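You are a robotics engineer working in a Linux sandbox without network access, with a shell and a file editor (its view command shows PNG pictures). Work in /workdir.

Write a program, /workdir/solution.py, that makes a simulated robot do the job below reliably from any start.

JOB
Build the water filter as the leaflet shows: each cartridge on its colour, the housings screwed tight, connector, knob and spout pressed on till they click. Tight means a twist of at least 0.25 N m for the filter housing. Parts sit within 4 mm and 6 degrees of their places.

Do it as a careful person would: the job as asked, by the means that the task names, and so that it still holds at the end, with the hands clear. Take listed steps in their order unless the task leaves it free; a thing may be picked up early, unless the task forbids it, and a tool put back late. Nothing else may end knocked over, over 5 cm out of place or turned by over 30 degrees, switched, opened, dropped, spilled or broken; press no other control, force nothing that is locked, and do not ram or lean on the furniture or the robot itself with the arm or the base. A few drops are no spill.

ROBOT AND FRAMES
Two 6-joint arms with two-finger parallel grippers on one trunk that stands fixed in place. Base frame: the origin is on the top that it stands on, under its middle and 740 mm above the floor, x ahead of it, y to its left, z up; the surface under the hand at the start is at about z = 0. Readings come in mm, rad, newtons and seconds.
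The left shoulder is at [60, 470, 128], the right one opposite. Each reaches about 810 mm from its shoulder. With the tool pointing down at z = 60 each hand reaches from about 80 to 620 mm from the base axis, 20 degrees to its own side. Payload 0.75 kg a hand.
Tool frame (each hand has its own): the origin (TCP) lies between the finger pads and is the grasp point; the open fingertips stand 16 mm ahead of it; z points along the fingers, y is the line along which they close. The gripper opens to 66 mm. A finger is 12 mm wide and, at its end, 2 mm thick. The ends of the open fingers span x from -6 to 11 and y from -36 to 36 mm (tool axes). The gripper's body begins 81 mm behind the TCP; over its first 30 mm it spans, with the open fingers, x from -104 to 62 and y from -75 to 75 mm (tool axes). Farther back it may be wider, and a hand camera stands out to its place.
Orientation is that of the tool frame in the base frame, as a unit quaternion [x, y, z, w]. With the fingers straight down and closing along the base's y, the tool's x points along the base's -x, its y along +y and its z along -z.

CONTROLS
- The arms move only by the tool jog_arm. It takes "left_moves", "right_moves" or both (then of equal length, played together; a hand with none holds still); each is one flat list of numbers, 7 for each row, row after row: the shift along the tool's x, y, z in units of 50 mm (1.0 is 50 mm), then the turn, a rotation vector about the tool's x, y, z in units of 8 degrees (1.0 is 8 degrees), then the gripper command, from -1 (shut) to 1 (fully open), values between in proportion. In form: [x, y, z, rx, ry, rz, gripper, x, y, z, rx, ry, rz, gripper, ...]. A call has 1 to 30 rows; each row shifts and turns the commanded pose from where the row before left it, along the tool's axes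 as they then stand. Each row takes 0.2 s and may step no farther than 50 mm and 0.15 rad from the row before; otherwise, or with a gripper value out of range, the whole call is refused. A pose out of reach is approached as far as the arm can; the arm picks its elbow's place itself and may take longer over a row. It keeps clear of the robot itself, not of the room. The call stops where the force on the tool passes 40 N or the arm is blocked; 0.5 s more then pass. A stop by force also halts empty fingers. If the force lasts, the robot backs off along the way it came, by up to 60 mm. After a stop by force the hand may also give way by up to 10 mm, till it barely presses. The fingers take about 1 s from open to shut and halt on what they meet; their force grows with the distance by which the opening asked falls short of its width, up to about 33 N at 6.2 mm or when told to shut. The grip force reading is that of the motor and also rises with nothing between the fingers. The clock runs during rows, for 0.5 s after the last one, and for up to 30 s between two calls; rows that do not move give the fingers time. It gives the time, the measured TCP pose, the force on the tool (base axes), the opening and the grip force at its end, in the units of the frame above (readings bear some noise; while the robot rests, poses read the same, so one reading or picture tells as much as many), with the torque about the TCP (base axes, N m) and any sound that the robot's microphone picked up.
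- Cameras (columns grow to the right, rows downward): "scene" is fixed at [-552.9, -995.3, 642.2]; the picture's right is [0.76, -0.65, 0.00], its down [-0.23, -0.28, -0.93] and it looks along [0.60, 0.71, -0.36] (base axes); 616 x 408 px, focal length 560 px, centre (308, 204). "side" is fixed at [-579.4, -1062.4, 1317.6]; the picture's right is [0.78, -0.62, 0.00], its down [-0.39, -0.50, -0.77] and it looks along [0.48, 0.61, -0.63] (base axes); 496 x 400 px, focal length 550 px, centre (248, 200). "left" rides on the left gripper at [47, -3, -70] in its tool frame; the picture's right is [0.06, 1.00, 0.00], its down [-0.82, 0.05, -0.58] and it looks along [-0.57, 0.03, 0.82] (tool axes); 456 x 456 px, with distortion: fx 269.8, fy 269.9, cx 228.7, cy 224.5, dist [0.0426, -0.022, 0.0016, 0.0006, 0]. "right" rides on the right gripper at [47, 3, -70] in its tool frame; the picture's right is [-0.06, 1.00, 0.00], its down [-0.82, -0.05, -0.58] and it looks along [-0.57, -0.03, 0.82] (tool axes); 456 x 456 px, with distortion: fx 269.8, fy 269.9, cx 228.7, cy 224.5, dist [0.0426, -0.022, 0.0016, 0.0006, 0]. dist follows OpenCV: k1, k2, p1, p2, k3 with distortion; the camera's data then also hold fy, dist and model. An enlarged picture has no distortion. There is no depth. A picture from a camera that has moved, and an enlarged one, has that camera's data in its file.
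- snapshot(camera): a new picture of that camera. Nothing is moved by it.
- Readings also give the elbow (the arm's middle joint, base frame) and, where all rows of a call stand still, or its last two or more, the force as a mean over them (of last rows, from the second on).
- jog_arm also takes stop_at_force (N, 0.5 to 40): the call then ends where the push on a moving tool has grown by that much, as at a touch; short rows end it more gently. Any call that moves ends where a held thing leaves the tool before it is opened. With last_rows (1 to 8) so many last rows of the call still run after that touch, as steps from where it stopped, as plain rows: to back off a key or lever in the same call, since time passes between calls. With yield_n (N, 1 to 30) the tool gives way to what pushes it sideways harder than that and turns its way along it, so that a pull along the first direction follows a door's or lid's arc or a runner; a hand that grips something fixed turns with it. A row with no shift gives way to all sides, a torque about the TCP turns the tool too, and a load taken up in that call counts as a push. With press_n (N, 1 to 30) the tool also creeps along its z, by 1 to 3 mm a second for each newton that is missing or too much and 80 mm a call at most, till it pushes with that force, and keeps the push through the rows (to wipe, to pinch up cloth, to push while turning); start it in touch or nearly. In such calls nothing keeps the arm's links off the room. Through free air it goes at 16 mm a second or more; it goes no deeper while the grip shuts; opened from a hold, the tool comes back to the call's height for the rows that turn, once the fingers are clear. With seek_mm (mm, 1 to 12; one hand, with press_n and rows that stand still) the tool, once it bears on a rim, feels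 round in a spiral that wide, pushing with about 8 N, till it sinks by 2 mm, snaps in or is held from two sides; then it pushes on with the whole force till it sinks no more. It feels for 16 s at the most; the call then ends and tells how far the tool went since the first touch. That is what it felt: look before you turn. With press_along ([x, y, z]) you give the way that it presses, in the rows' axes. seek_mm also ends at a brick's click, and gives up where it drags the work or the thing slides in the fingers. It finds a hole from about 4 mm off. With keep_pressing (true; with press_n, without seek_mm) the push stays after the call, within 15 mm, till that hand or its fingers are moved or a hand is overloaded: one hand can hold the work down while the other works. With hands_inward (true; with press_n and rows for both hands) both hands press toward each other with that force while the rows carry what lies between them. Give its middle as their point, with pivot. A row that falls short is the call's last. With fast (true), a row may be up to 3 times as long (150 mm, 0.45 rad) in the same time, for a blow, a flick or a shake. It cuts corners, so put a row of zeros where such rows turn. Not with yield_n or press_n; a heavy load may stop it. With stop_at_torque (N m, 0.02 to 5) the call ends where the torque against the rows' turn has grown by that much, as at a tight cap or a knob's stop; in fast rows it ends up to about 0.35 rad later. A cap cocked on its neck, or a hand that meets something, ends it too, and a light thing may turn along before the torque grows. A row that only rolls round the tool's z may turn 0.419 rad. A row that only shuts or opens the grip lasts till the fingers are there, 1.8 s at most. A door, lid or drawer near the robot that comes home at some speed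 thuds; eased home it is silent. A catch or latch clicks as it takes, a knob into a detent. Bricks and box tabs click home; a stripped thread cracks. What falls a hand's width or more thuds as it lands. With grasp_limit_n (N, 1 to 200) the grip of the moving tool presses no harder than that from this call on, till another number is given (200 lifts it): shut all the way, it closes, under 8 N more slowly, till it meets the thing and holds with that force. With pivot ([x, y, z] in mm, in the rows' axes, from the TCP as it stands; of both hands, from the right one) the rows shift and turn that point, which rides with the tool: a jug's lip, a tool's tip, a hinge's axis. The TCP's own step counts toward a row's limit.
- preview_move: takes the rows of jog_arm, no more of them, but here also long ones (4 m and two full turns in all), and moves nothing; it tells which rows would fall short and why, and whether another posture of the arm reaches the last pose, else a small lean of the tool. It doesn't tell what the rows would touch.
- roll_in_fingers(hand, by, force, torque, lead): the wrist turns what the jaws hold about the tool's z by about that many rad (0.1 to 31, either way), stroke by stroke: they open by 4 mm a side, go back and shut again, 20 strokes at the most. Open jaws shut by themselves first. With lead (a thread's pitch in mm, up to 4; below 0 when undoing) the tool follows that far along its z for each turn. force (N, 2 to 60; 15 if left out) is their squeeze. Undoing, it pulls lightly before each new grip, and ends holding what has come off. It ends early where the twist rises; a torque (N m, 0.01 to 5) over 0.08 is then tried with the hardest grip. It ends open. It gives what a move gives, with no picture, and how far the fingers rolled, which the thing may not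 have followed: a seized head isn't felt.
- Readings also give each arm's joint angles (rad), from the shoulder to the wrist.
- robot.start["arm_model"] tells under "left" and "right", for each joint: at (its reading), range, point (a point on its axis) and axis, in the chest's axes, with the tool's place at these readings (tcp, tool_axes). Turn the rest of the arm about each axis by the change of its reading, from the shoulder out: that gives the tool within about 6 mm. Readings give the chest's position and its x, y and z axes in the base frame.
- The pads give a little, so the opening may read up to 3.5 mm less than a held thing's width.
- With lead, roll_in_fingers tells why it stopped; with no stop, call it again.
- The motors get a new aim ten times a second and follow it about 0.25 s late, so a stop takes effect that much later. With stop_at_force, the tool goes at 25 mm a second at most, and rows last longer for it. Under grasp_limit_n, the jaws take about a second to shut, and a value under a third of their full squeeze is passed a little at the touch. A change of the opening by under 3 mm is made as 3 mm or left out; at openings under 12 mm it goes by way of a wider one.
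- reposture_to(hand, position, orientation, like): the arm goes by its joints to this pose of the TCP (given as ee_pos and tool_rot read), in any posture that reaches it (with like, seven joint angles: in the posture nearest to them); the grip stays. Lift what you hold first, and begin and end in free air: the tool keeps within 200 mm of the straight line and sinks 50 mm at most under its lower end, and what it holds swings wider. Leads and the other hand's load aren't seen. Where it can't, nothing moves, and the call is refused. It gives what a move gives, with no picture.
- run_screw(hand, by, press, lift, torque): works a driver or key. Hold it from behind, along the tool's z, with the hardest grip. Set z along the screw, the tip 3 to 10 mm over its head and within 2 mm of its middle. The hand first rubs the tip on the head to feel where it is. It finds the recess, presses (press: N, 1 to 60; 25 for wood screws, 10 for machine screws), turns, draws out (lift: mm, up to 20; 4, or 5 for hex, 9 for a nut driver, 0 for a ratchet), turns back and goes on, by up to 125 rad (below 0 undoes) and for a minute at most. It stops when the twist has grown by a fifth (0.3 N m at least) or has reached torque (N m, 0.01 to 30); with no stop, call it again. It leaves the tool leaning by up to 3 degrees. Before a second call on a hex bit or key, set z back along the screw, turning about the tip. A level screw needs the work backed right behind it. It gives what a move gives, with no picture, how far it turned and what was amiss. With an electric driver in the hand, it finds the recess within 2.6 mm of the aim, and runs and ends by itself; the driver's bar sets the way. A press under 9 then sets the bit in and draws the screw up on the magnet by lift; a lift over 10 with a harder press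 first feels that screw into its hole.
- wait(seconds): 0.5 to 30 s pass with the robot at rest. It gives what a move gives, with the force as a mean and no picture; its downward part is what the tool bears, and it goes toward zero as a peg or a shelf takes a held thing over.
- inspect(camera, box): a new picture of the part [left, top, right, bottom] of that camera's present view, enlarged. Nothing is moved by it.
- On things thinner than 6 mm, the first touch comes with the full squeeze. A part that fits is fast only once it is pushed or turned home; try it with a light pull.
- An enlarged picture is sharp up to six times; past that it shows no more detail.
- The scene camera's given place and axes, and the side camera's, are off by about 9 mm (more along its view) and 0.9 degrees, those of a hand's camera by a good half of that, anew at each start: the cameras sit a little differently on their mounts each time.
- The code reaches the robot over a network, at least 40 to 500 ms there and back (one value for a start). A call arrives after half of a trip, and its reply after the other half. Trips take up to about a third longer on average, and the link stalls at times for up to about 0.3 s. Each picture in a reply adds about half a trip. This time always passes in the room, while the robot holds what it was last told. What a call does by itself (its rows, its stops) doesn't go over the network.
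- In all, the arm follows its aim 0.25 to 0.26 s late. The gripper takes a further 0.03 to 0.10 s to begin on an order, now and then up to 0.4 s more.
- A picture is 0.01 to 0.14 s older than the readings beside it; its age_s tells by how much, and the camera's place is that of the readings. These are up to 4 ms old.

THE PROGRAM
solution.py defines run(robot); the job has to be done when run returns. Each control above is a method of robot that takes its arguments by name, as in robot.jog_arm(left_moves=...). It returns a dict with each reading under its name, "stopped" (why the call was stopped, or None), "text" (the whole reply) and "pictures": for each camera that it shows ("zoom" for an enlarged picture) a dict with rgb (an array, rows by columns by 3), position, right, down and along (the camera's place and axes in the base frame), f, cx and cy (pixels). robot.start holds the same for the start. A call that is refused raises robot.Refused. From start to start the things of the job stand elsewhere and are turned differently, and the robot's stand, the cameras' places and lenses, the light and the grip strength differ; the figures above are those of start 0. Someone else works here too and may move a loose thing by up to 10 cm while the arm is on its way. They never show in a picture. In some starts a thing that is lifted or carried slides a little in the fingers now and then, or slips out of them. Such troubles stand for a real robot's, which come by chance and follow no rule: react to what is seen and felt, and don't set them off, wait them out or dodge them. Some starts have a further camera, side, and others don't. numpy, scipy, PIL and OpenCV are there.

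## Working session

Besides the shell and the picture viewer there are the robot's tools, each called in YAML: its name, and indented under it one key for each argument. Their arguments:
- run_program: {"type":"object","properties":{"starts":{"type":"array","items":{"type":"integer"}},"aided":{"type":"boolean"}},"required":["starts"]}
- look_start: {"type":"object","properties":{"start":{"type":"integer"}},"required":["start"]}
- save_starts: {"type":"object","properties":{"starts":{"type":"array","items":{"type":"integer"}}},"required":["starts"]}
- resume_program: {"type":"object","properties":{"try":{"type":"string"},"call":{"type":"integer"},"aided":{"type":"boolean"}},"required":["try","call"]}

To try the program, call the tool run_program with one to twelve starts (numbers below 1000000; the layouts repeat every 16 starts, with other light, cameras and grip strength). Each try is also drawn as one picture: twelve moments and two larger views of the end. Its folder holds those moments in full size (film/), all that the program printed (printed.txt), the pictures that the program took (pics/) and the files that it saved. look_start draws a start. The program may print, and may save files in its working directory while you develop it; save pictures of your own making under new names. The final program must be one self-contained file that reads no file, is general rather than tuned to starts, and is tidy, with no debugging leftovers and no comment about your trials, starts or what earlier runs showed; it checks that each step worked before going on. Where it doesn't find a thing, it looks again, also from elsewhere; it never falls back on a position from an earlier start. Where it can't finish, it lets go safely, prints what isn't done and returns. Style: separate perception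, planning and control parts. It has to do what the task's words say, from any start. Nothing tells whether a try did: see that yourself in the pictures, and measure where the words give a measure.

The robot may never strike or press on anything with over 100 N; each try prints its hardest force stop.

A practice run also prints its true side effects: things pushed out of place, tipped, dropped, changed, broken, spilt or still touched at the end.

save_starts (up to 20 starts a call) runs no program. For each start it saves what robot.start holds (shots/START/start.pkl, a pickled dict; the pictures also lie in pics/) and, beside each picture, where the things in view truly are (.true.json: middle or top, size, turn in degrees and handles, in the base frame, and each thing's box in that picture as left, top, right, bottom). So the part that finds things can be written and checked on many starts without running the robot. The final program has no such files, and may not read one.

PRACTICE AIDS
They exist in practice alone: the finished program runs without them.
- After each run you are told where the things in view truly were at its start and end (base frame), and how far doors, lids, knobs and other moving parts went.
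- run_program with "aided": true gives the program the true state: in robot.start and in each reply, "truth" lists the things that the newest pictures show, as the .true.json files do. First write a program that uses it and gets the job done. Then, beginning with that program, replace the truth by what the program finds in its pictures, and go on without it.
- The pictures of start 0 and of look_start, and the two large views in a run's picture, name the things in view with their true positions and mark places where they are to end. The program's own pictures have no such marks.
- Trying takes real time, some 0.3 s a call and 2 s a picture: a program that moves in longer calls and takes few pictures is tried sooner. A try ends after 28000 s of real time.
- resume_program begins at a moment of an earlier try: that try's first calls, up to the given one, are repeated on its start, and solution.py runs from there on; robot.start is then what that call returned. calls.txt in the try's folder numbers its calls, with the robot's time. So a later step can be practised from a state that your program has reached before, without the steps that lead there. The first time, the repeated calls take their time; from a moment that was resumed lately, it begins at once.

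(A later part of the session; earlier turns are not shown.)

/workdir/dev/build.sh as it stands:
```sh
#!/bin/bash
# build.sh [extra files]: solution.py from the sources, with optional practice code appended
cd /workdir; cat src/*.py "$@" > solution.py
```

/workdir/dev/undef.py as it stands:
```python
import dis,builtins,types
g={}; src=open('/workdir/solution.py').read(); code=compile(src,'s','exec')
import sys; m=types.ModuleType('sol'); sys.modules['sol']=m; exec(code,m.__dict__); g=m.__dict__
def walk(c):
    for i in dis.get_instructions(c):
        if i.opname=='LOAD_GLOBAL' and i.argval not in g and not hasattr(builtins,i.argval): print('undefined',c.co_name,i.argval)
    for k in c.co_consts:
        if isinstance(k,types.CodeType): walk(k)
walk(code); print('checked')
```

```bash
cd /workdir; for d in runs/076*; do echo $d; grep -a '^!' $d/trace.txt | cut -c1-220 | head -50; done
```

```text
runs/076_start117
! area [ -30.  -516.6  690.   598.4]
! STEP 11 call 1167 t 1701 real 4
!  plan filter spout at [345. 205.] L slope 90 cost 0.4   
!   HEARD pop call 1192
!   standing [5, 6, 7] [0.68, 0.63, 0.53, 0.52] [ 0.  -0.8  1.2] [  0.4   1.1 -41.4]
!    track_base #10 False 0.49/0.74/101 0.46/0.73/111 d[0. 0. 0.] r[0. 0. 0.] at [237.7  84.6  28.1] 
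!   standing [8, 9, 10] [0.67, 0.62, 0.52, 0.52] [ 0.3 -0.4  2.2] [  0.8   0.9 -41.7]
!  plan filter spout at [333. 194.] L slope 90 cost 0.3   
!   picked w8.8 grip 32.9
!   witness [14, 15] True base 0.93/93 0.78/102 best 0.73/168 d[ 3.9 -2.5  1.7] r[-0.5 -1.1  1.4] yaw 49.0 base yaw 48.0 tilt 1.3 
!   witness [17, 18] True base 0.83/109 0.88/118 best 0.79/203 d[-0.8 -0.2 -3.4] r[ 0.4  0.3 -0.4] yaw 47.7 base yaw 48.0 tilt 0.4 
!   HEARD snap call 1284
!   enter True left -1.3 push 5 call 1285
! END call 1295 t 1903 real 265
! Traceback (most recent call last):
```

```bash
cd /workdir; dev/build.sh; python3 -m py_compile solution.py && rm -rf __pycache__; python3 dev/undef.py; awk 'length>120' solution.py | wc -l; diff /tmp/final_070.py solution.py; cp solution.py /tmp/final_077.py; rm -rf /tmp/src_077; cp -r src /tmp/src_077; grep -n "open(\|pickle\|truth" solution.py
```

```text
checked
0
1114c1114
<         self.fences = unexplored(-1000, 1000)
---
>         self.fences, self.area = unexplored(-1000, 1000), WHOLE_TABLE
1153a1154
>         region = np.clip(region, *self.area)
1192c1193
<         """Keep the arms off the table to both sides of the job's things."""
---
>         """Keep the arms, and any later search, off the table to both sides of the job's things."""
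1194a1196
>         self.area = np.clip(WHOLE_TABLE, [-np.inf, right - 130], [np.inf, left + 130])
1402a1405,1413
> def standing_spout(scene, step, views):
>     """Where the spout stands, in the frame of its seat; None if it isn't there. Of chrome only the edges tell."""
>     seat = scene.base.pose @ step.pose(step.rest)
>     fits = [fit_shape(views, SPOUT.shape, seat @ flat(0, 0, yaw * DEG, lift), slack((1, 1, 2), (1, 1, 10)),
>                       scene.shapes(), CLOSE) for lift in (0, 7, 14) for yaw in range(0, 360, 15)]
>     best = max(fits, key=lambda fit: fit.score)
>     return inverse(seat) @ best.pose if best.score > 0.5 else None
> 
> 
2297c2308
<         """Look for a lost part: by turns near where it was and all over the table, and else at its seat."""
---
>         """Look for a lost part: by turns near where it was and all over the table, and at its seat."""
2300a2312,2314
>         seat = carry(self.scene.base.pose, (*step.at, 0))
>         if step.clicks and near is not None and np.hypot(*(near - seat)[:2]) < 60 and self.find_at_seat(step):
>             return
2302c2316,2318
<         if progress.misplaced and near is not None and np.linalg.norm(progress.misplaced.middle - near) > 20:
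---
>         if not progress.misplaced:
>             self.find_at_seat(step)
>         elif near is not None and np.linalg.norm(progress.misplaced.middle - near) > 20:
2304c2320,2324
<         progress.is_placed = not progress.misplaced and self.look_at_seat(step, step.rest) is not None
---
> 
>     def find_at_seat(self, step):
>         self.cell.find_base()
>         self.progress.is_placed = self.look_at_seat(step, step.rest) is not None
>         return self.progress.is_placed
2500a2521,2523
>             # What slips out of the fingers inside its seat stays there, and is checked like any other part.
>             if not arm.is_holding and stroke.left < depth - 3:
>                 return True
2511,2513c2534,2536
<         for look in range(3):
<             scene.mount(step, height)
<             for view in self.cell.views_around(middle, look, size)[-1:] if look else [self.arm.view(middle, size)]:
---
> 
>         def add_views(new_views, seat=None):
>             for view in new_views:
2515c2538
<                 track_base(scene, view, None, None if look else middle)
---
>                 track_base(scene, view, None, seat)
2519a2543,2553
> 
>         if kind is SPOUT:
>             scene.mount(step, height)
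>             add_views(self.cell.views_around(middle, 3, size))
>             return standing_spout(scene, step, views)
>         for look in range(3):
>             scene.mount(step, height)
>             if look:
>                 add_views(self.cell.views_around(middle, look, size)[-1:])
>             else:
>                 add_views([self.arm.view(middle, size)], middle)
2649c2683,2684
<                 if arm.load and not arm.is_holding:
---
>                 has_slipped = arm.load and not arm.is_holding
>                 if has_slipped:
2652a2688,2690
>                 # What has slipped may still stand between the fingers.
>                 if has_slipped:
>                     Stroke(arm, UP, shift(z=STANDOFF) @ arm.tool, PADS).leave(7)
```

run_program:
  starts: [160,161,162,163,164,165,166,168,170,171,173,175]

```text
start 160: the program ran to its end; ended at 1456 s after 1159 calls; force stops 0; side effects: none; picture: runs/077_start160/film.png
truly, at the start (base frame, mm): filter base middle [147.0, 206.0, 29.0], turned 28.0 degrees; sealing ring middle [269.0, 399.0, 17.0], turned -91.0 degrees; sediment cartridge middle [238.0, 536.0, 48.0], turned 106.0 degrees; sealing ring middle [359.0, 397.0, 17.0], turned -91.0 degrees; carbon cartridge middle [190.0, 375.0, 48.0], turned -101.0 degrees; sealing ring middle [449.0, 395.0, 17.0], turned -91.0 degrees; mineral cartridge middle [499.0, 523.0, 48.0], turned 85.0 degrees; filter housing middle [141.0, -276.0, 28.0], turned 56.0 degrees; filter housing middle [233.0, 10.0, 28.0], turned 174.0 degrees; filter housing middle [308.0, -140.0, 28.0], turned 174.0 degrees; hose connector middle [466.0, 70.0, 10.0], turned 80.0 degrees; flow knob middle [130.0, -153.0, 11.0], turned -31.0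 degrees; filter spout middle [430.0, -269.0, 85.0], turned -19.0 degrees; valve shroud middle [370.0, -495.0, 14.0], turned -90.0 degrees; valve shroud middle [370.0, -400.0, 14.0], turned -90.0 degrees; blue cross handle middle [265.0, -505.0, 14.0], turned -30.0 degrees
truly, at the end (base frame, mm): filter base middle [147.0, 206.0, 29.0], turned 28.0 degrees; sealing ring middle [205.0, 237.0, 37.0], turned 99.0 degrees; sediment cartridge middle [54.0, 157.0, 82.0], turned -77.0 degrees; sealing ring middle [54.0, 157.0, 37.0], turned -64.0 degrees; carbon cartridge middle [129.0, 198.0, 82.0], turned -134.0 degrees; sealing ring middle [130.0, 197.0, 37.0], turned -83.0 degrees; mineral cartridge middle [205.0, 236.0, 82.0], turned 82.0 degrees; filter housing middle [204.0, 237.0, 90.0], turned 173.0 degrees; filter housing middle [129.0, 197.0, 90.0], turned -70.0 degrees; filter housing middle [54.0, 158.0, 90.0], turned -73.0 degrees; hose connector middle [-1.0, 129.0, 61.0], turned -29.0 degrees; flow knob middle [278.0, 248.0, 51.0], turned -64.0 degrees; filter spout middle [295.0, 271.0, 116.0], turned 26.0 degrees; blue cross handle middle [265.0, -505.0, 14.0], turned -30.0 degrees; valve shroud middle [370.0, -495.0, 14.0], turned -90.0 degrees; red cross handle middle [265.0, -405.0, 14.0], turned -70.0 degrees
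The filter is built.

start 161: the program ran to its end; ended at 1351 s after 1031 calls; force stops 0; side effects: none; picture: runs/077_start161/film.png
truly, at the start (base frame, mm): filter base middle [295.0, -50.0, 29.0], turned -90.0 degrees; sealing ring middle [172.0, 287.0, 17.0], turned -105.0 degrees; sediment cartridge middle [437.0, 168.0, 48.0], turned 62.0 degrees; sealing ring middle [259.0, 264.0, 17.0], turned -105.0 degrees; carbon cartridge middle [199.0, 410.0, 48.0], turned -20.0 degrees; sealing ring middle [345.0, 240.0, 17.0], turned -105.0 degrees; mineral cartridge middle [162.0, 17.0, 48.0], turned 79.0 degrees; filter housing middle [411.0, -209.0, 28.0], turned 127.0 degrees; filter housing middle [100.0, -170.0, 28.0], turned 165.0 degrees; filter housing middle [513.0, -409.0, 28.0], turned -176.0 degrees; hose connector middle [260.0, -320.0, 10.0], turned 161.0 degrees; flow knob middle [155.0, -328.0, 11.0], turned 45.0 degrees; filter spout middle [384.0, -392.0, 85.0], turned -25.0 degrees; filter leaflet middle [589.0, 6.0, 133.0], turned -90.0 degrees; ribbed board middle [259.0, 264.0, 7.0], turned -105.0 degrees; spout holder middle [355.0, -363.0, 13.0], turned -85.0 degrees
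truly, at the end (base frame, mm): filter base middle [294.0, -50.0, 29.0], turned -90.0 degrees; sealing ring middle [294.0, -116.0, 37.0], turned 91.0 degrees; sediment cartridge middle [292.0, 56.0, 82.0], turned -28.0 degrees; sealing ring middle [293.0, 55.0, 37.0], turned -180.0 degrees; carbon cartridge middle [294.0, -30.0, 82.0], turned -80.0 degrees; sealing ring middle [294.0, -30.0, 37.0], turned 63.0 degrees; mineral cartridge middle [294.0, -115.0, 82.0], turned 65.0 degrees; filter housing middle [293.0, 55.0, 90.0], turned 174.0 degrees; filter housing middle [293.0, -30.0, 90.0], turned -171.0 degrees; filter housing middle [294.0, -115.0, 90.0], turned -52.0 degrees; hose connector middle [292.0, 117.0, 61.0], turned -83.0 degrees; flow knob middle [271.0, -185.0, 51.0], turned -119.0 degrees; filter spout middle [284.0, -213.0, 116.0], turned -88.0 degrees; red cross handle middle [265.0, -605.0, 14.0], turned -70.0 degrees; blue cross handle middle [265.0, -705.0, 14.0], turned -30.0 degrees; valve shroud middle [370.0, -600.0, 14.0], turned -90.0 degrees
The filter is built.

start 162: the program ran to its end; ended at 1427 s after 1054 calls; force stops 0; side effects: none; picture: runs/077_start162/film.png
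truly, at the start (base frame, mm): filter base middle [305.0, 135.0, 29.0], turned -91.0 degrees; sealing ring middle [254.0, 406.0, 17.0], turned -91.0 degrees; sediment cartridge middle [433.0, 301.0, 48.0], turned 149.0 degrees; sealing ring middle [344.0, 404.0, 17.0], turned -91.0 degrees; carbon cartridge middle [136.0, 337.0, 48.0], turned -63.0 degrees; sealing ring middle [434.0, 403.0, 17.0], turned -91.0 degrees; mineral cartridge middle [295.0, 511.0, 48.0], turned 149.0 degrees; filter housing middle [90.0, -292.0, 28.0], turned -5.0 degrees; filter housing middle [252.0, -118.0, 28.0], turned 179.0 degrees; filter housing middle [441.0, 132.0, 28.0], turned 58.0 degrees; hose connector middle [456.0, -20.0, 10.0], turned 131.0 degrees; flow knob middle [114.0, -72.0, 11.0], turned -108.0 degrees; filter spout middle [356.0, -307.0, 85.0], turned -37.0 degrees; valve shroud middle [370.0, -495.0, 14.0], turned -90.0 degrees; valve shroud middle [370.0, -400.0, 14.0], turned -90.0 degrees; red cross handle middle [265.0, -405.0, 14.0], turned -70.0 degrees
truly, at the end (base frame, mm): filter base middle [302.0, 135.0, 29.0], turned -92.0 degrees; sealing ring middle [300.0, 70.0, 37.0], turned -50.0 degrees; sediment cartridge middle [306.0, 241.0, 82.0], turned 12.0 degrees; sealing ring middle [305.0, 241.0, 37.0], turned 70.0 degrees; carbon cartridge middle [303.0, 155.0, 82.0], turned -81.0 degrees; sealing ring middle [303.0, 155.0, 37.0], turned -59.0 degrees; mineral cartridge middle [299.0, 70.0, 82.0], turned 11.0 degrees; filter housing middle [299.0, 70.0, 90.0], turned -69.0 degrees; filter housing middle [305.0, 240.0, 90.0], turned 33.0 degrees; filter housing middle [302.0, 155.0, 90.0], turned 170.0 degrees; hose connector middle [307.0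, 303.0, 61.0], turned 74.0 degrees; flow knob middle [273.0, 1.0, 51.0], turned -62.0 degrees; filter spout middle [284.0, -27.0, 116.0], turned -90.0 degrees; blue cross handle middle [265.0, -505.0, 14.0], turned -30.0 degrees; valve shroud middle [370.0, -495.0, 14.0], turned -90.0 degrees; red cross handle middle [265.0, -405.0, 14.0], turned -70.0 degrees
The filter is built.

start 163: the program ran to its end; ended at 1588 s after 1098 calls; force stops 0; side effects: none; picture: runs/077_start163/film.png
truly, at the start (base frame, mm): filter base middle [295.0, 50.0, 29.0], turned -90.0 degrees; sealing ring middle [184.0, 354.0, 17.0], turned -93.0 degrees; sediment cartridge middle [458.0, 473.0, 48.0], turned 139.0 degrees; sealing ring middle [274.0, 350.0, 17.0], turned -93.0 degrees; carbon cartridge middle [131.0, 250.0, 48.0], turned 101.0 degrees; sealing ring middle [364.0, 345.0, 17.0], turned -93.0 degrees; mineral cartridge middle [446.0, 275.0, 48.0], turned 49.0 degrees; filter housing middle [233.0, -371.0, 28.0], turned -117.0 degrees; filter housing middle [446.0, -166.0, 28.0], turned 78.0 degrees; filter housing middle [430.0, 106.0, 28.0], turned 121.0 degrees; hose connector middle [209.0, -84.0, 10.0], turned 137.0 degrees; flow knob middle [457.0, -64.0, 11.0], turned -126.0 degrees; filter spout middle [504.0, -369.0, 85.0], turned -41.0 degrees; ribbed board middle [274.0, 350.0, 7.0], turned -93.0 degrees; filter leaflet middle [609.0, 50.0, 133.0], turned -90.0 degrees; spout holder middle [483.0, -333.0, 13.0], turned -101.0 degrees
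truly, at the end (base frame, mm): filter base middle [294.0, 51.0, 29.0], turned -90.0 degrees; sealing ring middle [294.0, -16.0, 37.0], turned 0.0 degrees; sediment cartridge middle [293.0, 156.0, 82.0], turned 6.0 degrees; sealing ring middle [292.0, 156.0, 37.0], turned 63.0 degrees; carbon cartridge middle [294.0, 71.0, 82.0], turned -168.0 degrees; sealing ring middle [293.0, 72.0, 37.0], turned -65.0 degrees; mineral cartridge middle [294.0, -15.0, 82.0], turned 35.0 degrees; filter housing middle [294.0, -14.0, 90.0], turned -51.0 degrees; filter housing middle [293.0, 156.0, 90.0], turned 23.0 degrees; filter housing middle [293.0, 71.0, 90.0], turned 173.0 degrees; hose connector middle [293.0, 218.0, 61.0], turned 45.0 degrees; flow knob middle [270.0, -84.0, 51.0], turned 86.0 degrees; filter spout middle [283.0, -111.0, 116.0], turned -90.0 degrees; blue cross handle middle [265.0, -605.0, 14.0], turned -30.0 degrees; red cross handle middle [265.0, -505.0, 14.0], turned -70.0 degrees; valve shroud middle [370.0, -595.0, 14.0], turned -90.0 degrees
The filter is built.

start 164: the program ran to its end; ended at 1382 s after 1136 calls; force stops 0; side effects: none; picture: runs/077_start164/film.png
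truly, at the start (base frame, mm): filter base middle [229.0, 16.0, 29.0], turned -92.0 degrees; sealing ring middle [139.0, 297.0, 17.0], turned -90.0 degrees; sediment cartridge middle [286.0, 429.0, 48.0], turned -148.0 degrees; sealing ring middle [229.0, 296.0, 17.0], turned -90.0 degrees; carbon cartridge middle [373.0, 195.0, 48.0], turned 48.0 degrees; sealing ring middle [319.0, 295.0, 17.0], turned -90.0 degrees; mineral cartridge middle [347.0, 105.0, 48.0], turned 16.0 degrees; filter housing middle [227.0, -268.0, 28.0], turned -24.0 degrees; filter housing middle [243.0, -390.0, 28.0], turned 167.0 degrees; filter housing middle [79.0, -208.0, 28.0], turned 142.0 degrees; hose connector middle [325.0, -49.0, 10.0], turned -135.0 degrees; flow knob middle [324.0, -129.0, 11.0], turned -109.0 degrees; filter spout middle [421.0, -422.0, 85.0], turned -45.0 degrees; spout holder middle [403.0, -385.0, 13.0], turned -105.0 degrees; filter leaflet middle [559.0, -51.0, 133.0], turned -92.0 degrees; ribbed board middle [229.0, 296.0, 7.0], turned -90.0 degrees
truly, at the end (base frame, mm): filter base middle [230.0, 14.0, 29.0], turned -93.0 degrees; sealing ring middle [236.0, 120.0, 37.0], turned -23.0 degrees; sediment cartridge middle [235.0, 119.0, 82.0], turned -16.0 degrees; sealing ring middle [230.0, 34.0, 37.0], turned -67.0 degrees; carbon cartridge middle [231.0, 34.0, 82.0], turned 30.0 degrees; sealing ring middle [226.0, -51.0, 37.0], turned -93.0 degrees; mineral cartridge middle [227.0, -50.0, 82.0], turned -31.0 degrees; filter housing middle [231.0, 34.0, 90.0], turned -99.0 degrees; filter housing middle [226.0, -51.0, 90.0], turned -145.0 degrees; filter housing middle [235.0, 119.0, 90.0], turned 170.0 degrees; hose connector middle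 [238.0, 181.0, 61.0], turned 16.0 degrees; flow knob middle [199.0, -119.0, 51.0], turned -66.0 degrees; filter spout middle [210.0, -147.0, 116.0], turned -93.0 degrees; blue cross handle middle [215.0, -655.0, 14.0], turned -30.0 degrees; valve shroud middle [320.0, -645.0, 14.0], turned -90.0 degrees; red cross handle middle [215.0, -555.0, 14.0], turned -70.0 degrees
The filter is built.

start 165: the program ran to its end; ended at 2113 s after 1476 calls; force stops 0; side effects: none; picture: runs/077_start165/film.png
truly, at the start (base frame, mm): filter base middle [238.0, 85.0, 29.0], turned 48.0 degrees; sealing ring middle [262.0, 341.0, 17.0], turned -98.0 degrees; sediment cartridge middle [210.0, 469.0, 48.0], turned 15.0 degrees; sealing ring middle [351.0, 328.0, 17.0], turned -98.0 degrees; carbon cartridge middle [460.0, 81.0, 48.0], turned 82.0 degrees; sealing ring middle [440.0, 315.0, 17.0], turned -98.0 degrees; mineral cartridge middle [148.0, 316.0, 48.0], turned 38.0 degrees; filter housing middle [247.0, -386.0, 28.0], turned -150.0 degrees; filter housing middle [384.0, -185.0, 28.0], turned 20.0 degrees; filter housing middle [189.0, -168.0, 28.0], turned -96.0 degrees; hose connector middle [460.0, -311.0, 10.0], turned -59.0 degrees; flow knob middle [468.0, -381.0, 11.0], turned -42.0 degrees; filter spout middle [322.0, -324.0, 85.0], turned -30.0 degrees; ribbed board middle [351.0, 328.0, 7.0], turned -98.0 degrees; spout holder middle [295.0, -292.0, 13.0], turned -89.0 degrees; filter leaflet middle [611.0, 47.0, 133.0], turned -91.0 degrees
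truly, at the end (base frame, mm): filter base middle [236.0, 86.0, 29.0], turned 48.0 degrees; sealing ring middle [223.0, 71.0, 37.0], turned 115.0 degrees; sediment cartridge middle [166.0, 9.0, 82.0], turned -72.0 degrees; sealing ring middle [279.0, 136.0, 37.0], turned -165.0 degrees; carbon cartridge middle [223.0, 71.0, 82.0], turned 39.0 degrees; sealing ring middle [166.0, 7.0, 37.0], turned -155.0 degrees; mineral cartridge middle [279.0, 135.0, 82.0], turned -64.0 degrees; filter housing middle [166.0, 8.0, 90.0], turned -29.0 degrees; filter housing middle [279.0, 135.0, 90.0], turned -22.0 degrees; filter housing middle [223.0, 71.0, 90.0], turned -48.0 degrees; hose connector middle [125.0, -38.0, 61.0], turned -59.0 degrees; flow knob middle [344.0, 171.0, 51.0], turned -130.0 degrees; filter spout middle [352.0, 199.0, 116.0], turned 47.0 degrees; blue cross handle middle [265.0, -605.0, 14.0], turned -30.0 degrees; red cross handle middle [265.0, -505.0, 14.0], turned -70.0 degrees; valve shroud middle [370.0, -595.0, 14.0], turned -90.0 degrees
filter housing: it has gone from its place
filter spout: it doesn't go into its place
The filter is built.

start 166: the program ran to its end; ended at 1428 s after 1173 calls; force stops 0; side effects: none; picture: runs/077_start166/film.png
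truly, at the start (base frame, mm): filter base middle [312.0, 49.0, 29.0], turned -94.0 degrees; sealing ring middle [269.0, 300.0, 17.0], turned -90.0 degrees; sediment cartridge middle [180.0, 370.0, 48.0], turned -119.0 degrees; sealing ring middle [359.0, 299.0, 17.0], turned -90.0 degrees; carbon cartridge middle [306.0, 398.0, 48.0], turned -52.0 degrees; sealing ring middle [449.0, 298.0, 17.0], turned -90.0 degrees; mineral cartridge middle [374.0, 435.0, 48.0], turned 59.0 degrees; filter housing middle [106.0, -252.0, 28.0], turned -17.0 degrees; filter housing middle [141.0, -47.0, 28.0], turned -105.0 degrees; filter housing middle [428.0, -298.0, 28.0], turned 29.0 degrees; hose connector middle [353.0, -232.0, 10.0], turned 2.0 degrees; flow knob middle [431.0, 37.0, 11.0], turned 101.0 degrees; filter spout middle [319.0, -308.0, 85.0], turned -35.0 degrees; ribbed board middle [359.0, 299.0, 7.0], turned -90.0 degrees; spout holder middle [295.0, -274.0, 13.0], turned -95.0 degrees; filter leaflet middle [606.0, 91.0, 133.0], turned -89.0 degrees
truly, at the end (base frame, mm): filter base middle [312.0, 49.0, 29.0], turned -94.0 degrees; sealing ring middle [308.0, -14.0, 37.0], turned 66.0 degrees; sediment cartridge middle [320.0, 154.0, 82.0], turned -19.0 degrees; sealing ring middle [319.0, 155.0, 37.0], turned 160.0 degrees; carbon cartridge middle [313.0, 70.0, 82.0], turned -161.0 degrees; sealing ring middle [314.0, 70.0, 37.0], turned 115.0 degrees; mineral cartridge middle [309.0, -16.0, 82.0], turned -64.0 degrees; filter housing middle [314.0, 69.0, 90.0], turned 169.0 degrees; filter housing middle [308.0, -15.0, 90.0], turned -53.0 degrees; filter housing middle [319.0, 154.0, 90.0], turned 7.0 degrees; hose connector middle [323.0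, 216.0, 61.0], turned 75.0 degrees; flow knob middle [279.0, -84.0, 51.0], turned 98.0 degrees; filter spout middle [290.0, -111.0, 116.0], turned -94.0 degrees; blue cross handle middle [265.0, -605.0, 14.0], turned -30.0 degrees; red cross handle middle [265.0, -505.0, 14.0], turned -70.0 degrees; valve shroud middle [370.0, -595.0, 14.0], turned -90.0 degrees
The filter is built.

start 168: the program ran to its end; ended at 1355 s after 1106 calls; force stops 0; side effects: none; picture: runs/077_start168/film.png
truly, at the start (base frame, mm): filter base middle [275.0, -36.0, 29.0], turned -90.0 degrees; sealing ring middle [315.0, 235.0, 17.0], turned -92.0 degrees; sediment cartridge middle [369.0, 24.0, 48.0], turned -137.0 degrees; sealing ring middle [405.0, 232.0, 17.0], turned -92.0 degrees; carbon cartridge middle [334.0, 339.0, 48.0], turned -42.0 degrees; sealing ring middle [495.0, 229.0, 17.0], turned -92.0 degrees; mineral cartridge middle [462.0, 37.0, 48.0], turned 52.0 degrees; filter housing middle [230.0, -432.0, 28.0], turned 90.0 degrees; filter housing middle [431.0, -211.0, 28.0], turned 156.0 degrees; filter housing middle [428.0, -73.0, 28.0], turned 154.0 degrees; hose connector middle [186.0, -201.0, 10.0], turned -97.0 degrees; flow knob middle [122.0, -238.0, 11.0], turned -83.0 degrees; filter spout middle [478.0, -480.0, 85.0], turned -57.0 degrees; spout holder middle [468.0, -440.0, 13.0], turned -116.0 degrees; ribbed board middle [405.0, 232.0, 7.0], turned -92.0 degrees; filter leaflet middle [613.0, -38.0, 133.0], turned -91.0 degrees
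truly, at the end (base frame, mm): filter base middle [271.0, -38.0, 29.0], turned -88.0 degrees; sealing ring middle [268.0, 68.0, 37.0], turned 113.0 degrees; sediment cartridge middle [268.0, 68.0, 82.0], turned -17.0 degrees; sealing ring middle [271.0, -18.0, 37.0], turned 89.0 degrees; carbon cartridge middle [271.0, -17.0, 82.0], turned -26.0 degrees; sealing ring middle [273.0, -103.0, 37.0], turned -77.0 degrees; mineral cartridge middle [272.0, -103.0, 82.0], turned 97.0 degrees; filter housing middle [273.0, -103.0, 90.0], turned -50.0 degrees; filter housing middle [270.0, -18.0, 90.0], turned -167.0 degrees; filter housing middle [268.0, 67.0, 90.0], turned 8.0 degrees; hose connector middle [266.0, 129.0, 61.0], turned 21.0 degrees; flow knob middle [251.0, -173.0, 51.0], turned -126.0 degrees; filter spout middle [264.0, -200.0, 116.0], turned -88.0 degrees; red cross handle middle [265.0, -605.0, 14.0], turned -70.0 degrees; blue cross handle middle [265.0, -705.0, 14.0], turned -30.0 degrees; valve shroud middle [370.0, -600.0, 14.0], turned -90.0 degrees
The filter is built.

start 170: the program ran to its end; ended at 1292 s after 1069 calls; force stops 0; side effects: none; picture: runs/077_start170/film.png
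truly, at the start (base frame, mm): filter base middle [283.0, 106.0, 29.0], turned -85.0 degrees; sealing ring middle [251.0, 359.0, 17.0], turned -92.0 degrees; sediment cartridge middle [306.0, 529.0, 48.0], turned 147.0 degrees; sealing ring middle [341.0, 356.0, 17.0], turned -92.0 degrees; carbon cartridge middle [586.0, 433.0, 48.0], turned -3.0 degrees; sealing ring middle [431.0, 353.0, 17.0], turned -92.0 degrees; mineral cartridge middle [66.0, 217.0, 48.0], turned -164.0 degrees; filter housing middle [274.0, -211.0, 28.0], turned 100.0 degrees; filter housing middle [450.0, -45.0, 28.0], turned -145.0 degrees; filter housing middle [447.0, 68.0, 28.0], turned 100.0 degrees; hose connector middle [178.0, -82.0, 10.0], turned 112.0 degrees; flow knob middle [87.0, -191.0, 11.0], turned 26.0 degrees; filter spout middle [491.0, -248.0, 85.0], turned -24.0 degrees; ribbed board middle [341.0, 356.0, 7.0], turned -92.0 degrees; spout holder middle [461.0, -219.0, 13.0], turned -84.0 degrees; filter leaflet middle [609.0, 100.0, 133.0], turned -90.0 degrees
truly, at the end (base frame, mm): filter base middle [281.0, 106.0, 29.0], turned -86.0 degrees; sealing ring middle [286.0, 41.0, 37.0], turned -150.0 degrees; sediment cartridge middle [274.0, 212.0, 82.0], turned 150.0 degrees; sealing ring middle [274.0, 211.0, 37.0], turned 154.0 degrees; carbon cartridge middle [281.0, 126.0, 82.0], turned -162.0 degrees; sealing ring middle [281.0, 126.0, 37.0], turned 122.0 degrees; mineral cartridge middle [287.0, 41.0, 82.0], turned -39.0 degrees; filter housing middle [274.0, 211.0, 90.0], turned 27.0 degrees; filter housing middle [286.0, 41.0, 90.0], turned -63.0 degrees; filter housing middle [280.0, 126.0, 90.0], turned 178.0 degrees; hose connector middle [269.0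, 273.0, 61.0], turned 34.0 degrees; flow knob middle [268.0, -30.0, 51.0], turned 1.0 degrees; filter spout middle [282.0, -57.0, 116.0], turned -84.0 degrees; blue cross handle middle [265.0, -555.0, 14.0], turned -30.0 degrees; valve shroud middle [370.0, -545.0, 14.0], turned -90.0 degrees; red cross handle middle [265.0, -455.0, 14.0], turned -70.0 degrees
The filter is built.

start 171: the program ran to its end; ended at 1939 s after 1235 calls; force stops 0; side effects: none; picture: runs/077_start171/film.png
truly, at the start (base frame, mm): filter base middle [372.0, 157.0, 29.0], turned 80.0 degrees; sealing ring middle [232.0, 420.0, 17.0], turned -94.0 degrees; sediment cartridge middle [524.0, 460.0, 48.0], turned -3.0 degrees; sealing ring middle [321.0, 413.0, 17.0], turned -94.0 degrees; carbon cartridge middle [243.0, 506.0, 48.0], turned -24.0 degrees; sealing ring middle [411.0, 407.0, 17.0], turned -94.0 degrees; mineral cartridge middle [171.0, 609.0, 48.0], turned -3.0 degrees; filter housing middle [206.0, -228.0, 28.0], turned -13.0 degrees; filter housing middle [208.0, -90.0, 28.0], turned 121.0 degrees; filter housing middle [332.0, -118.0, 28.0], turned 147.0 degrees; hose connector middle [137.0, -266.0, 10.0], turned -141.0 degrees; flow knob middle [177.0, 118.0, 11.0], turned 31.0 degrees; filter spout middle [403.0, -296.0, 85.0], turned -33.0 degrees; valve shroud middle [370.0, -495.0, 14.0], turned -90.0 degrees; valve shroud middle [370.0, -400.0, 14.0], turned -90.0 degrees; blue cross handle middle [265.0, -505.0, 14.0], turned -30.0 degrees
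truly, at the end (base frame, mm): filter base middle [368.0, 158.0, 29.0], turned 79.0 degrees; sealing ring middle [347.0, 55.0, 37.0], turned 78.0 degrees; sediment cartridge middle [348.0, 54.0, 82.0], turned -163.0 degrees; sealing ring middle [381.0, 222.0, 37.0], turned -178.0 degrees; carbon cartridge middle [365.0, 137.0, 82.0], turned -35.0 degrees; sealing ring middle [364.0, 138.0, 37.0], turned 122.0 degrees; mineral cartridge middle [381.0, 222.0, 82.0], turned -148.0 degrees; filter housing middle [348.0, 54.0, 90.0], turned -144.0 degrees; filter housing middle [364.0, 138.0, 90.0], turned 161.0 degrees; filter housing middle [380.0, 221.0, 90.0], turned 55.0 degrees; hose connector middle [337.0, -7.0, 61.0], turned -113.0 degrees; flow knob middle [417.0, 286.0, 51.0], turned -40.0 degrees; filter spout middle [410.0, 316.0, 116.0], turned 81.0 degrees; blue cross handle middle [265.0, -505.0, 14.0], turned -30.0 degrees; valve shroud middle [370.0, -495.0, 14.0], turned -90.0 degrees; red cross handle middle [265.0, -405.0, 14.0], turned -70.0 degrees
The filter is built.

start 173: the program ran to its end; ended at 1426 s after 1085 calls; force stops 0; side effects: none; picture: runs/077_start173/film.png
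truly, at the start (base frame, mm): filter base middle [278.0, -19.0, 29.0], turned -87.0 degrees; sealing ring middle [159.0, 254.0, 17.0], turned -96.0 degrees; sediment cartridge middle [397.0, 448.0, 48.0], turned -103.0 degrees; sealing ring middle [248.0, 244.0, 17.0], turned -96.0 degrees; carbon cartridge middle [246.0, 420.0, 48.0], turned -170.0 degrees; sealing ring middle [338.0, 234.0, 17.0], turned -96.0 degrees; mineral cartridge middle [167.0, 377.0, 48.0], turned 96.0 degrees; filter housing middle [468.0, -291.0, 28.0], turned -134.0 degrees; filter housing middle [105.0, -306.0, 28.0], turned 20.0 degrees; filter housing middle [116.0, -138.0, 28.0], turned 179.0 degrees; hose connector middle [380.0, -94.0, 10.0], turned -149.0 degrees; flow knob middle [232.0, -443.0, 11.0], turned 103.0 degrees; filter spout middle [327.0, -325.0, 85.0], turned -19.0 degrees; filter leaflet middle [559.0, 42.0, 133.0], turned -91.0 degrees; ribbed board middle [248.0, 244.0, 7.0], turned -96.0 degrees; spout holder middle [295.0, -299.0, 13.0], turned -79.0 degrees
truly, at the end (base frame, mm): filter base middle [277.0, -21.0, 29.0], turned -87.0 degrees; sediment cartridge middle [271.0, 84.0, 82.0], turned 79.0 degrees; sealing ring middle [280.0, -85.0, 37.0], turned 40.0 degrees; carbon cartridge middle [275.0, -1.0, 82.0], turned -123.0 degrees; sealing ring middle [271.0, 83.0, 37.0], turned 141.0 degrees; mineral cartridge middle [281.0, -85.0, 82.0], turned -127.0 degrees; filter housing middle [276.0, -1.0, 90.0], turned 177.0 degrees; filter housing middle [280.0, -86.0, 90.0], turned 174.0 degrees; filter housing middle [271.0, 84.0, 90.0], turned 176.0 degrees; hose connector middle [267.0, 146.0, 61.0], turned 127.0 degrees; flow knob middle [260.0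, -157.0, 51.0], turned -106.0 degrees; filter spout middle [275.0, -183.0, 116.0], turned -87.0 degrees; blue cross handle middle [215.0, -655.0, 14.0], turned -30.0 degrees; valve shroud middle [320.0, -645.0, 14.0], turned -90.0 degrees; red cross handle middle [215.0, -555.0, 14.0], turned -70.0 degrees; valve shroud middle [320.0, -550.0, 14.0], turned -90.0 degrees
filter housing: no hand can take it from there to its place
hose connector: it can't be made out from close by
The filter is built.

start 175: the program ran to its end; ended at 1462 s after 1148 calls; force stops 0; side effects: none; picture: runs/077_start175/film.png
truly, at the start (base frame, mm): filter base middle [183.0, 61.0, 29.0], turned 92.0 degrees; sealing ring middle [195.0, 366.0, 17.0], turned -100.0 degrees; sediment cartridge middle [343.0, 201.0, 48.0], turned -149.0 degrees; sealing ring middle [283.0, 350.0, 17.0], turned -100.0 degrees; carbon cartridge middle [545.0, 422.0, 48.0], turned 83.0 degrees; sealing ring middle [372.0, 334.0, 17.0], turned -100.0 degrees; mineral cartridge middle [379.0, 127.0, 48.0], turned 124.0 degrees; filter housing middle [53.0, -208.0, 28.0], turned -158.0 degrees; filter housing middle [273.0, -271.0, 28.0], turned -36.0 degrees; filter housing middle [96.0, -317.0, 28.0], turned -19.0 degrees; hose connector middle [495.0, -215.0, 10.0], turned 145.0 degrees; flow knob middle [331.0, -115.0, 11.0], turned 158.0 degrees; filter spout middle [422.0, -285.0, 85.0], turned -39.0 degrees; spout holder middle [400.0, -249.0, 13.0], turned -99.0 degrees; ribbed board middle [283.0, 350.0, 7.0], turned -100.0 degrees; filter leaflet middle [602.0, 128.0, 133.0], turned -92.0 degrees
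truly, at the end (base frame, mm): filter base middle [183.0, 59.0, 29.0], turned 91.0 degrees; sealing ring middle [180.0, 124.0, 37.0], turned 68.0 degrees; sediment cartridge middle [185.0, -46.0, 82.0], turned 152.0 degrees; sealing ring middle [186.0, -45.0, 37.0], turned 136.0 degrees; carbon cartridge middle [183.0, 40.0, 82.0], turned 68.0 degrees; sealing ring middle [184.0, 39.0, 37.0], turned -70.0 degrees; mineral cartridge middle [181.0, 124.0, 82.0], turned 95.0 degrees; filter housing middle [185.0, -46.0, 90.0], turned -83.0 degrees; filter housing middle [183.0, 39.0, 90.0], turned -22.0 degrees; filter housing middle [181.0, 124.0, 90.0], turned -108.0 degrees; hose connector middle [186.0, -108.0, 61.0], turned -19.0 degrees; flow knob middle [204.0, 195.0, 51.0], turned 87.0 degrees; filter spout middle [190.0, 222.0, 116.0], turned 92.0 degrees; blue cross handle middle [265.0, -605.0, 14.0], turned -30.0 degrees; valve shroud middle [370.0, -595.0, 14.0], turned -90.0 degrees; red cross handle middle [265.0, -505.0, 14.0], turned -70.0 degrees
sealing ring: the fingers met something on their way
The filter is built.
```

View /workdir/runs/077_start173/film.png

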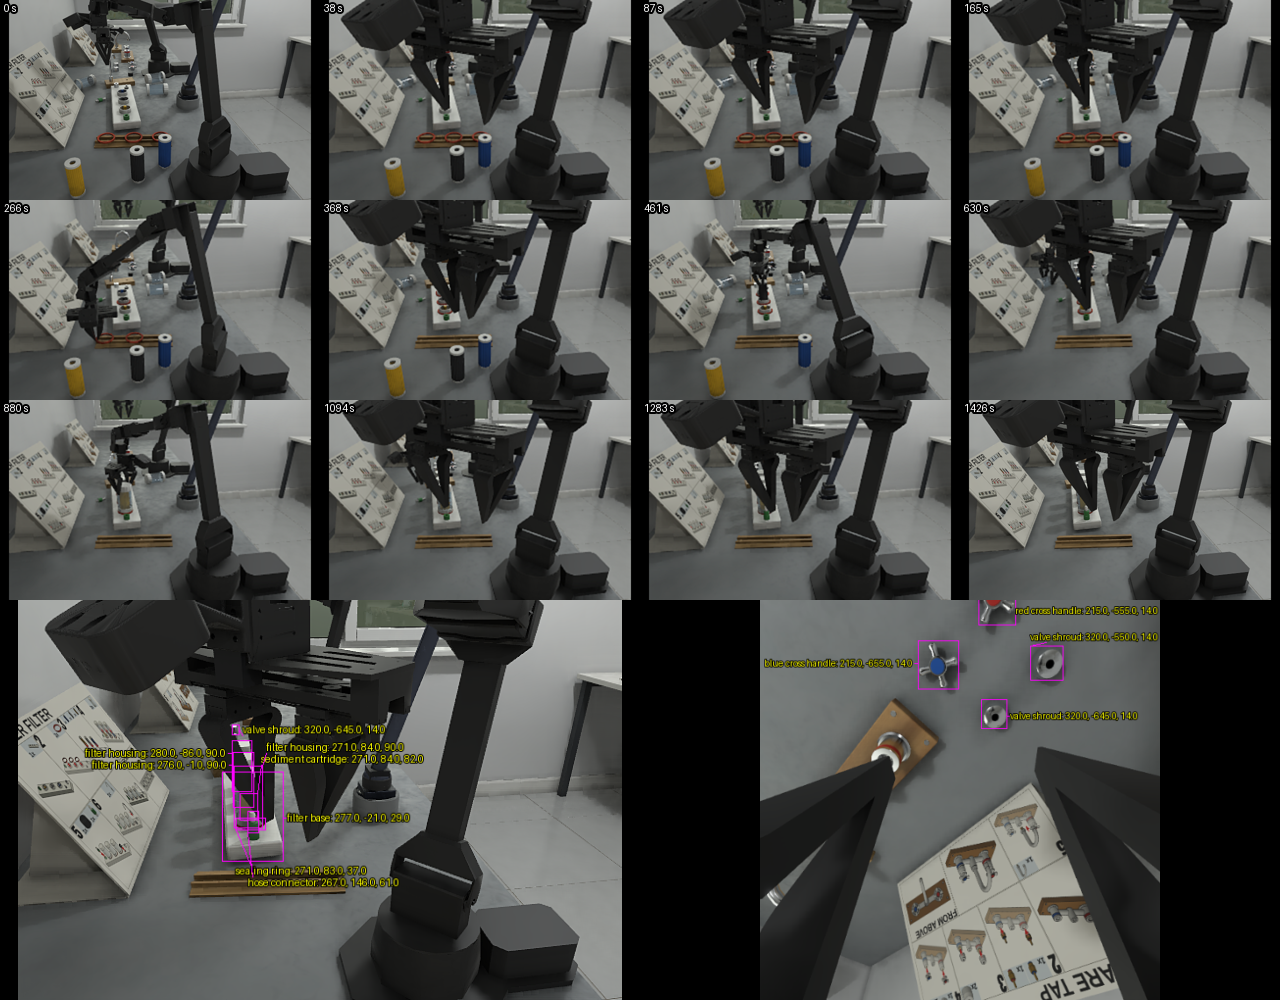

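View /workdir/runs/077_start165/film.png

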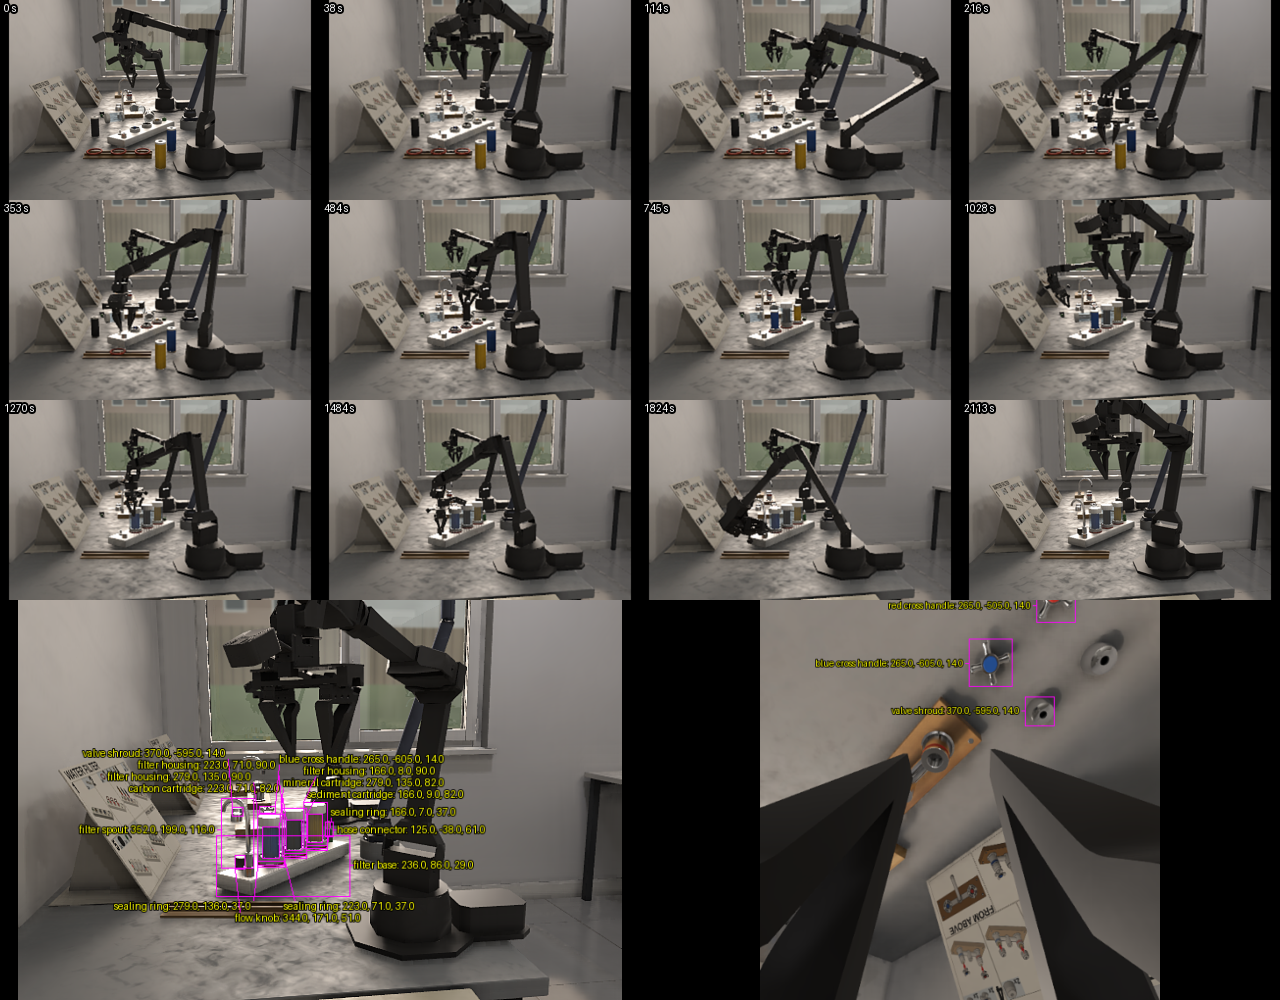

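```bash
cd /workdir; cmp solution.py /tmp/final_077.py && echo same; ls runs/077_start173/pics | grep png | sort -n | tail -32 | tr '\n' ' '; echo; grep -n "#" solution.py | grep -v "=====" | cut -c1-150
```

```text
same
752_right.png 758_zoom.png 772_right.png 792_zoom.png 813_zoom.png 815_right.png 863_right.png 869_zoom.png 878_right.png 880_right.png 882_right.png 884_right.png 893_zoom.png 911_right.png 935_left.png 941_zoom.png 958_left.png 966_zoom.png 1002_right.png 1009_zoom.png 1025_right.png 1033_zoom.png 1059_right.png 1066_zoom.png 1082_right.png 1085_zoom.png 1087_zoom.png 1098_zoom.png 1100_zoom.png 1102_zoom.png 1137_right.png 1138_right.png 
18:# Geometry
210:# Models: the arms
215:# The ranges that are used keep the elbow and the wrist from getting straight.
304:# Cross-sections of a finger: z, its span in x, and its inner and outer face beyond half the opening.
323:# The hand behind its fingers, as balls (x, y, z, radius): rail, camera, motor, bracket and wrist.
335:# Models: the things on the table
341:# These look lighter or darker than what is behind them, as the light falls.
454:# The fingertips on a ring that lies round its collar.
493:# The fingers on both sides of the spout's nozzle.
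510:# What a leaning leaflet covers of the table, as seen from the front.
541:# The leaflet's order. The middle collar comes first, while there is most room beside it.
559:# The pole between the arms, and what the arms stand on.
563:# The robot keeps its hands out of these, going by its readings.
567:# Perception: fitting shapes to the edges in pictures
570:# How much thicker or thinner than its model a thing may look, which mustn't be taken for a change of distance.
739:    # Highlights on chrome are stronger than its outline, so there the outermost clear edge counts.
816:# Perception: calibrating the arms on the filter base
884:# Perception: finding things
1073:# Perception: what stands where
1076:# Kinds that look alike are sought together. The plainest come first, and hide from the later ones.
1205:# Perception: following things from close by
1259:    # Edges that are found where they were expected tell enough, even where shadows spoil the colours.
1345:    # The fluted outline of the knob fits many a wrong tilt better than the right one.
1436:# Planning
1597:        # From a roomy place there is always a way on, if only to yet another place.
1868:# Control: one arm
1871:# The soft joints turn a push into a side force, which jams a part. So far (mm/N) the aim gives way to it.
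2100:# Control: both arms, and looking about
2240:# Control: the job
2244:# A fit or a plan that has no solution raises a ValueError.
2247:# A part that is a little off its seat slides in under this push (N), and doesn't yet slip in the fingers.
2250:# Where to try a seat: along the camera's line of sight, where it is least sure, and across it.
2450:        # The hand that holds the spout sees little of its foot and its arch.
2498:            # What stops the part well short of its seat is in the hand's way, and the base is dragged along by it.
2521:            # What slips out of the fingers inside its seat stays there, and is checked like any other part.
2526:        # A housing has much play on its collar, and how high it is in the fingers is hard to see.
2671:            # The swing pops it out of its catch. Unless it snaps in again, it has to be put in anew.
2688:                # What has slipped may still stand between the fingers.
```

```bash
cd /workdir; python3 - <<'E'
import cv2,numpy as np
names="815_right 935_left 1025_right 1082_right 1137_right 1138_right".split()
ims=[]
for n in names:
    im=cv2.resize(cv2.imread(f'runs/077_start173/pics/{n}.png'),(500,500)); cv2.putText(im,n,(4,18),0,.6,(0,255,255),2); ims.append(im)
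cv2.imwrite('/tmp/m.png',np.vstack([np.hstack(ims[i:i+3]) for i in range(0,6,3)]))
E
```

```text
(no output)
```

View /tmp/m.png

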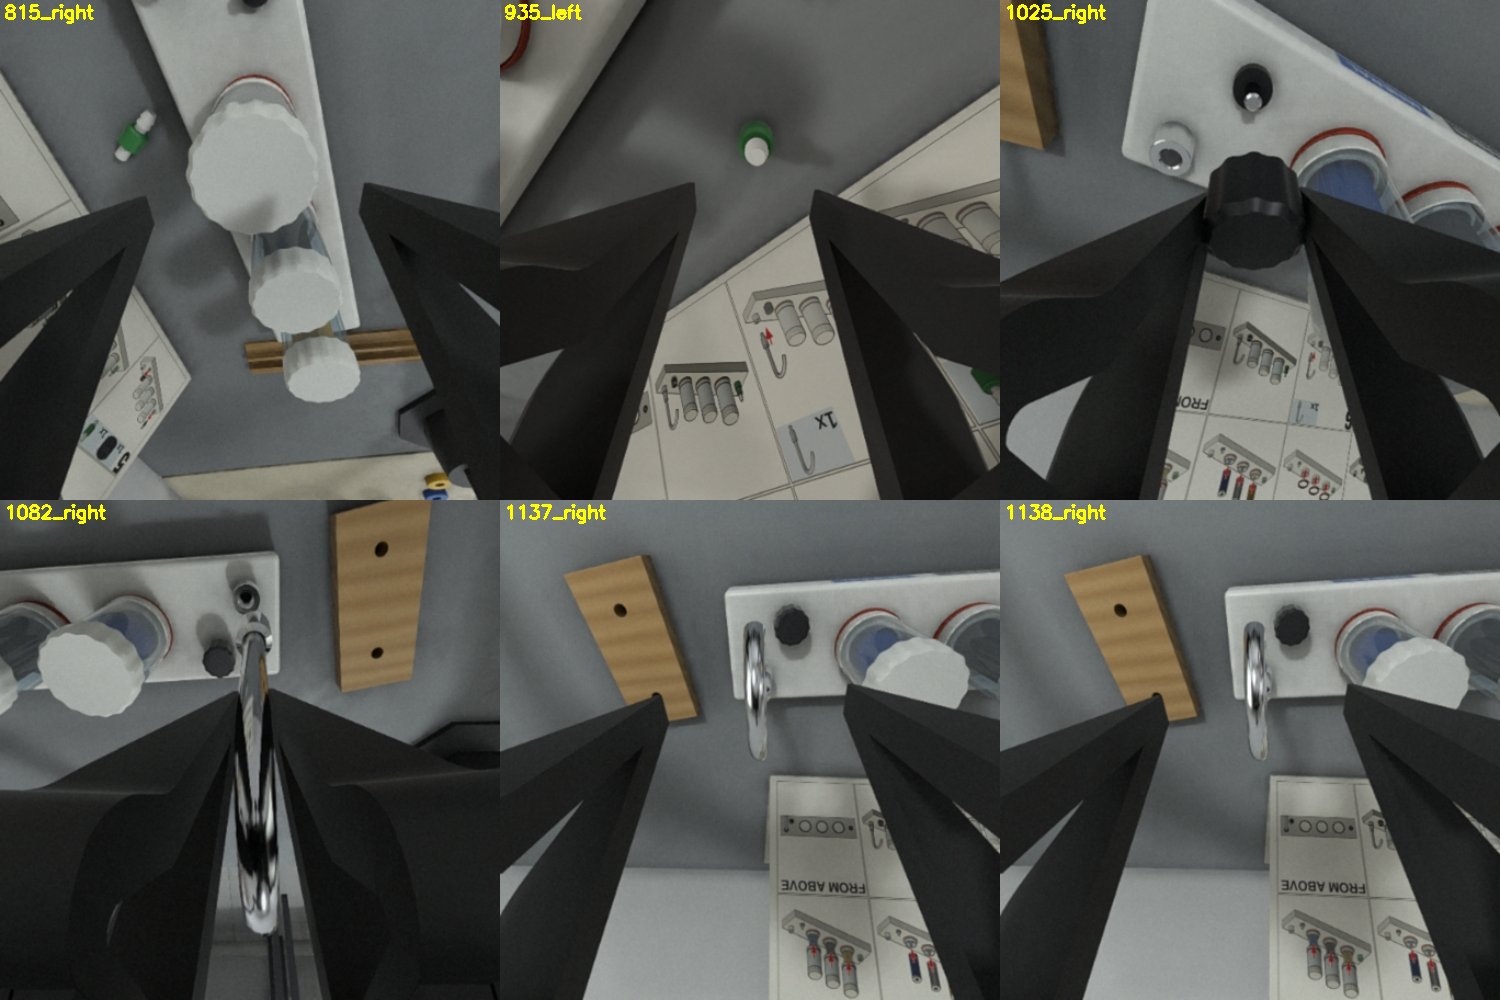

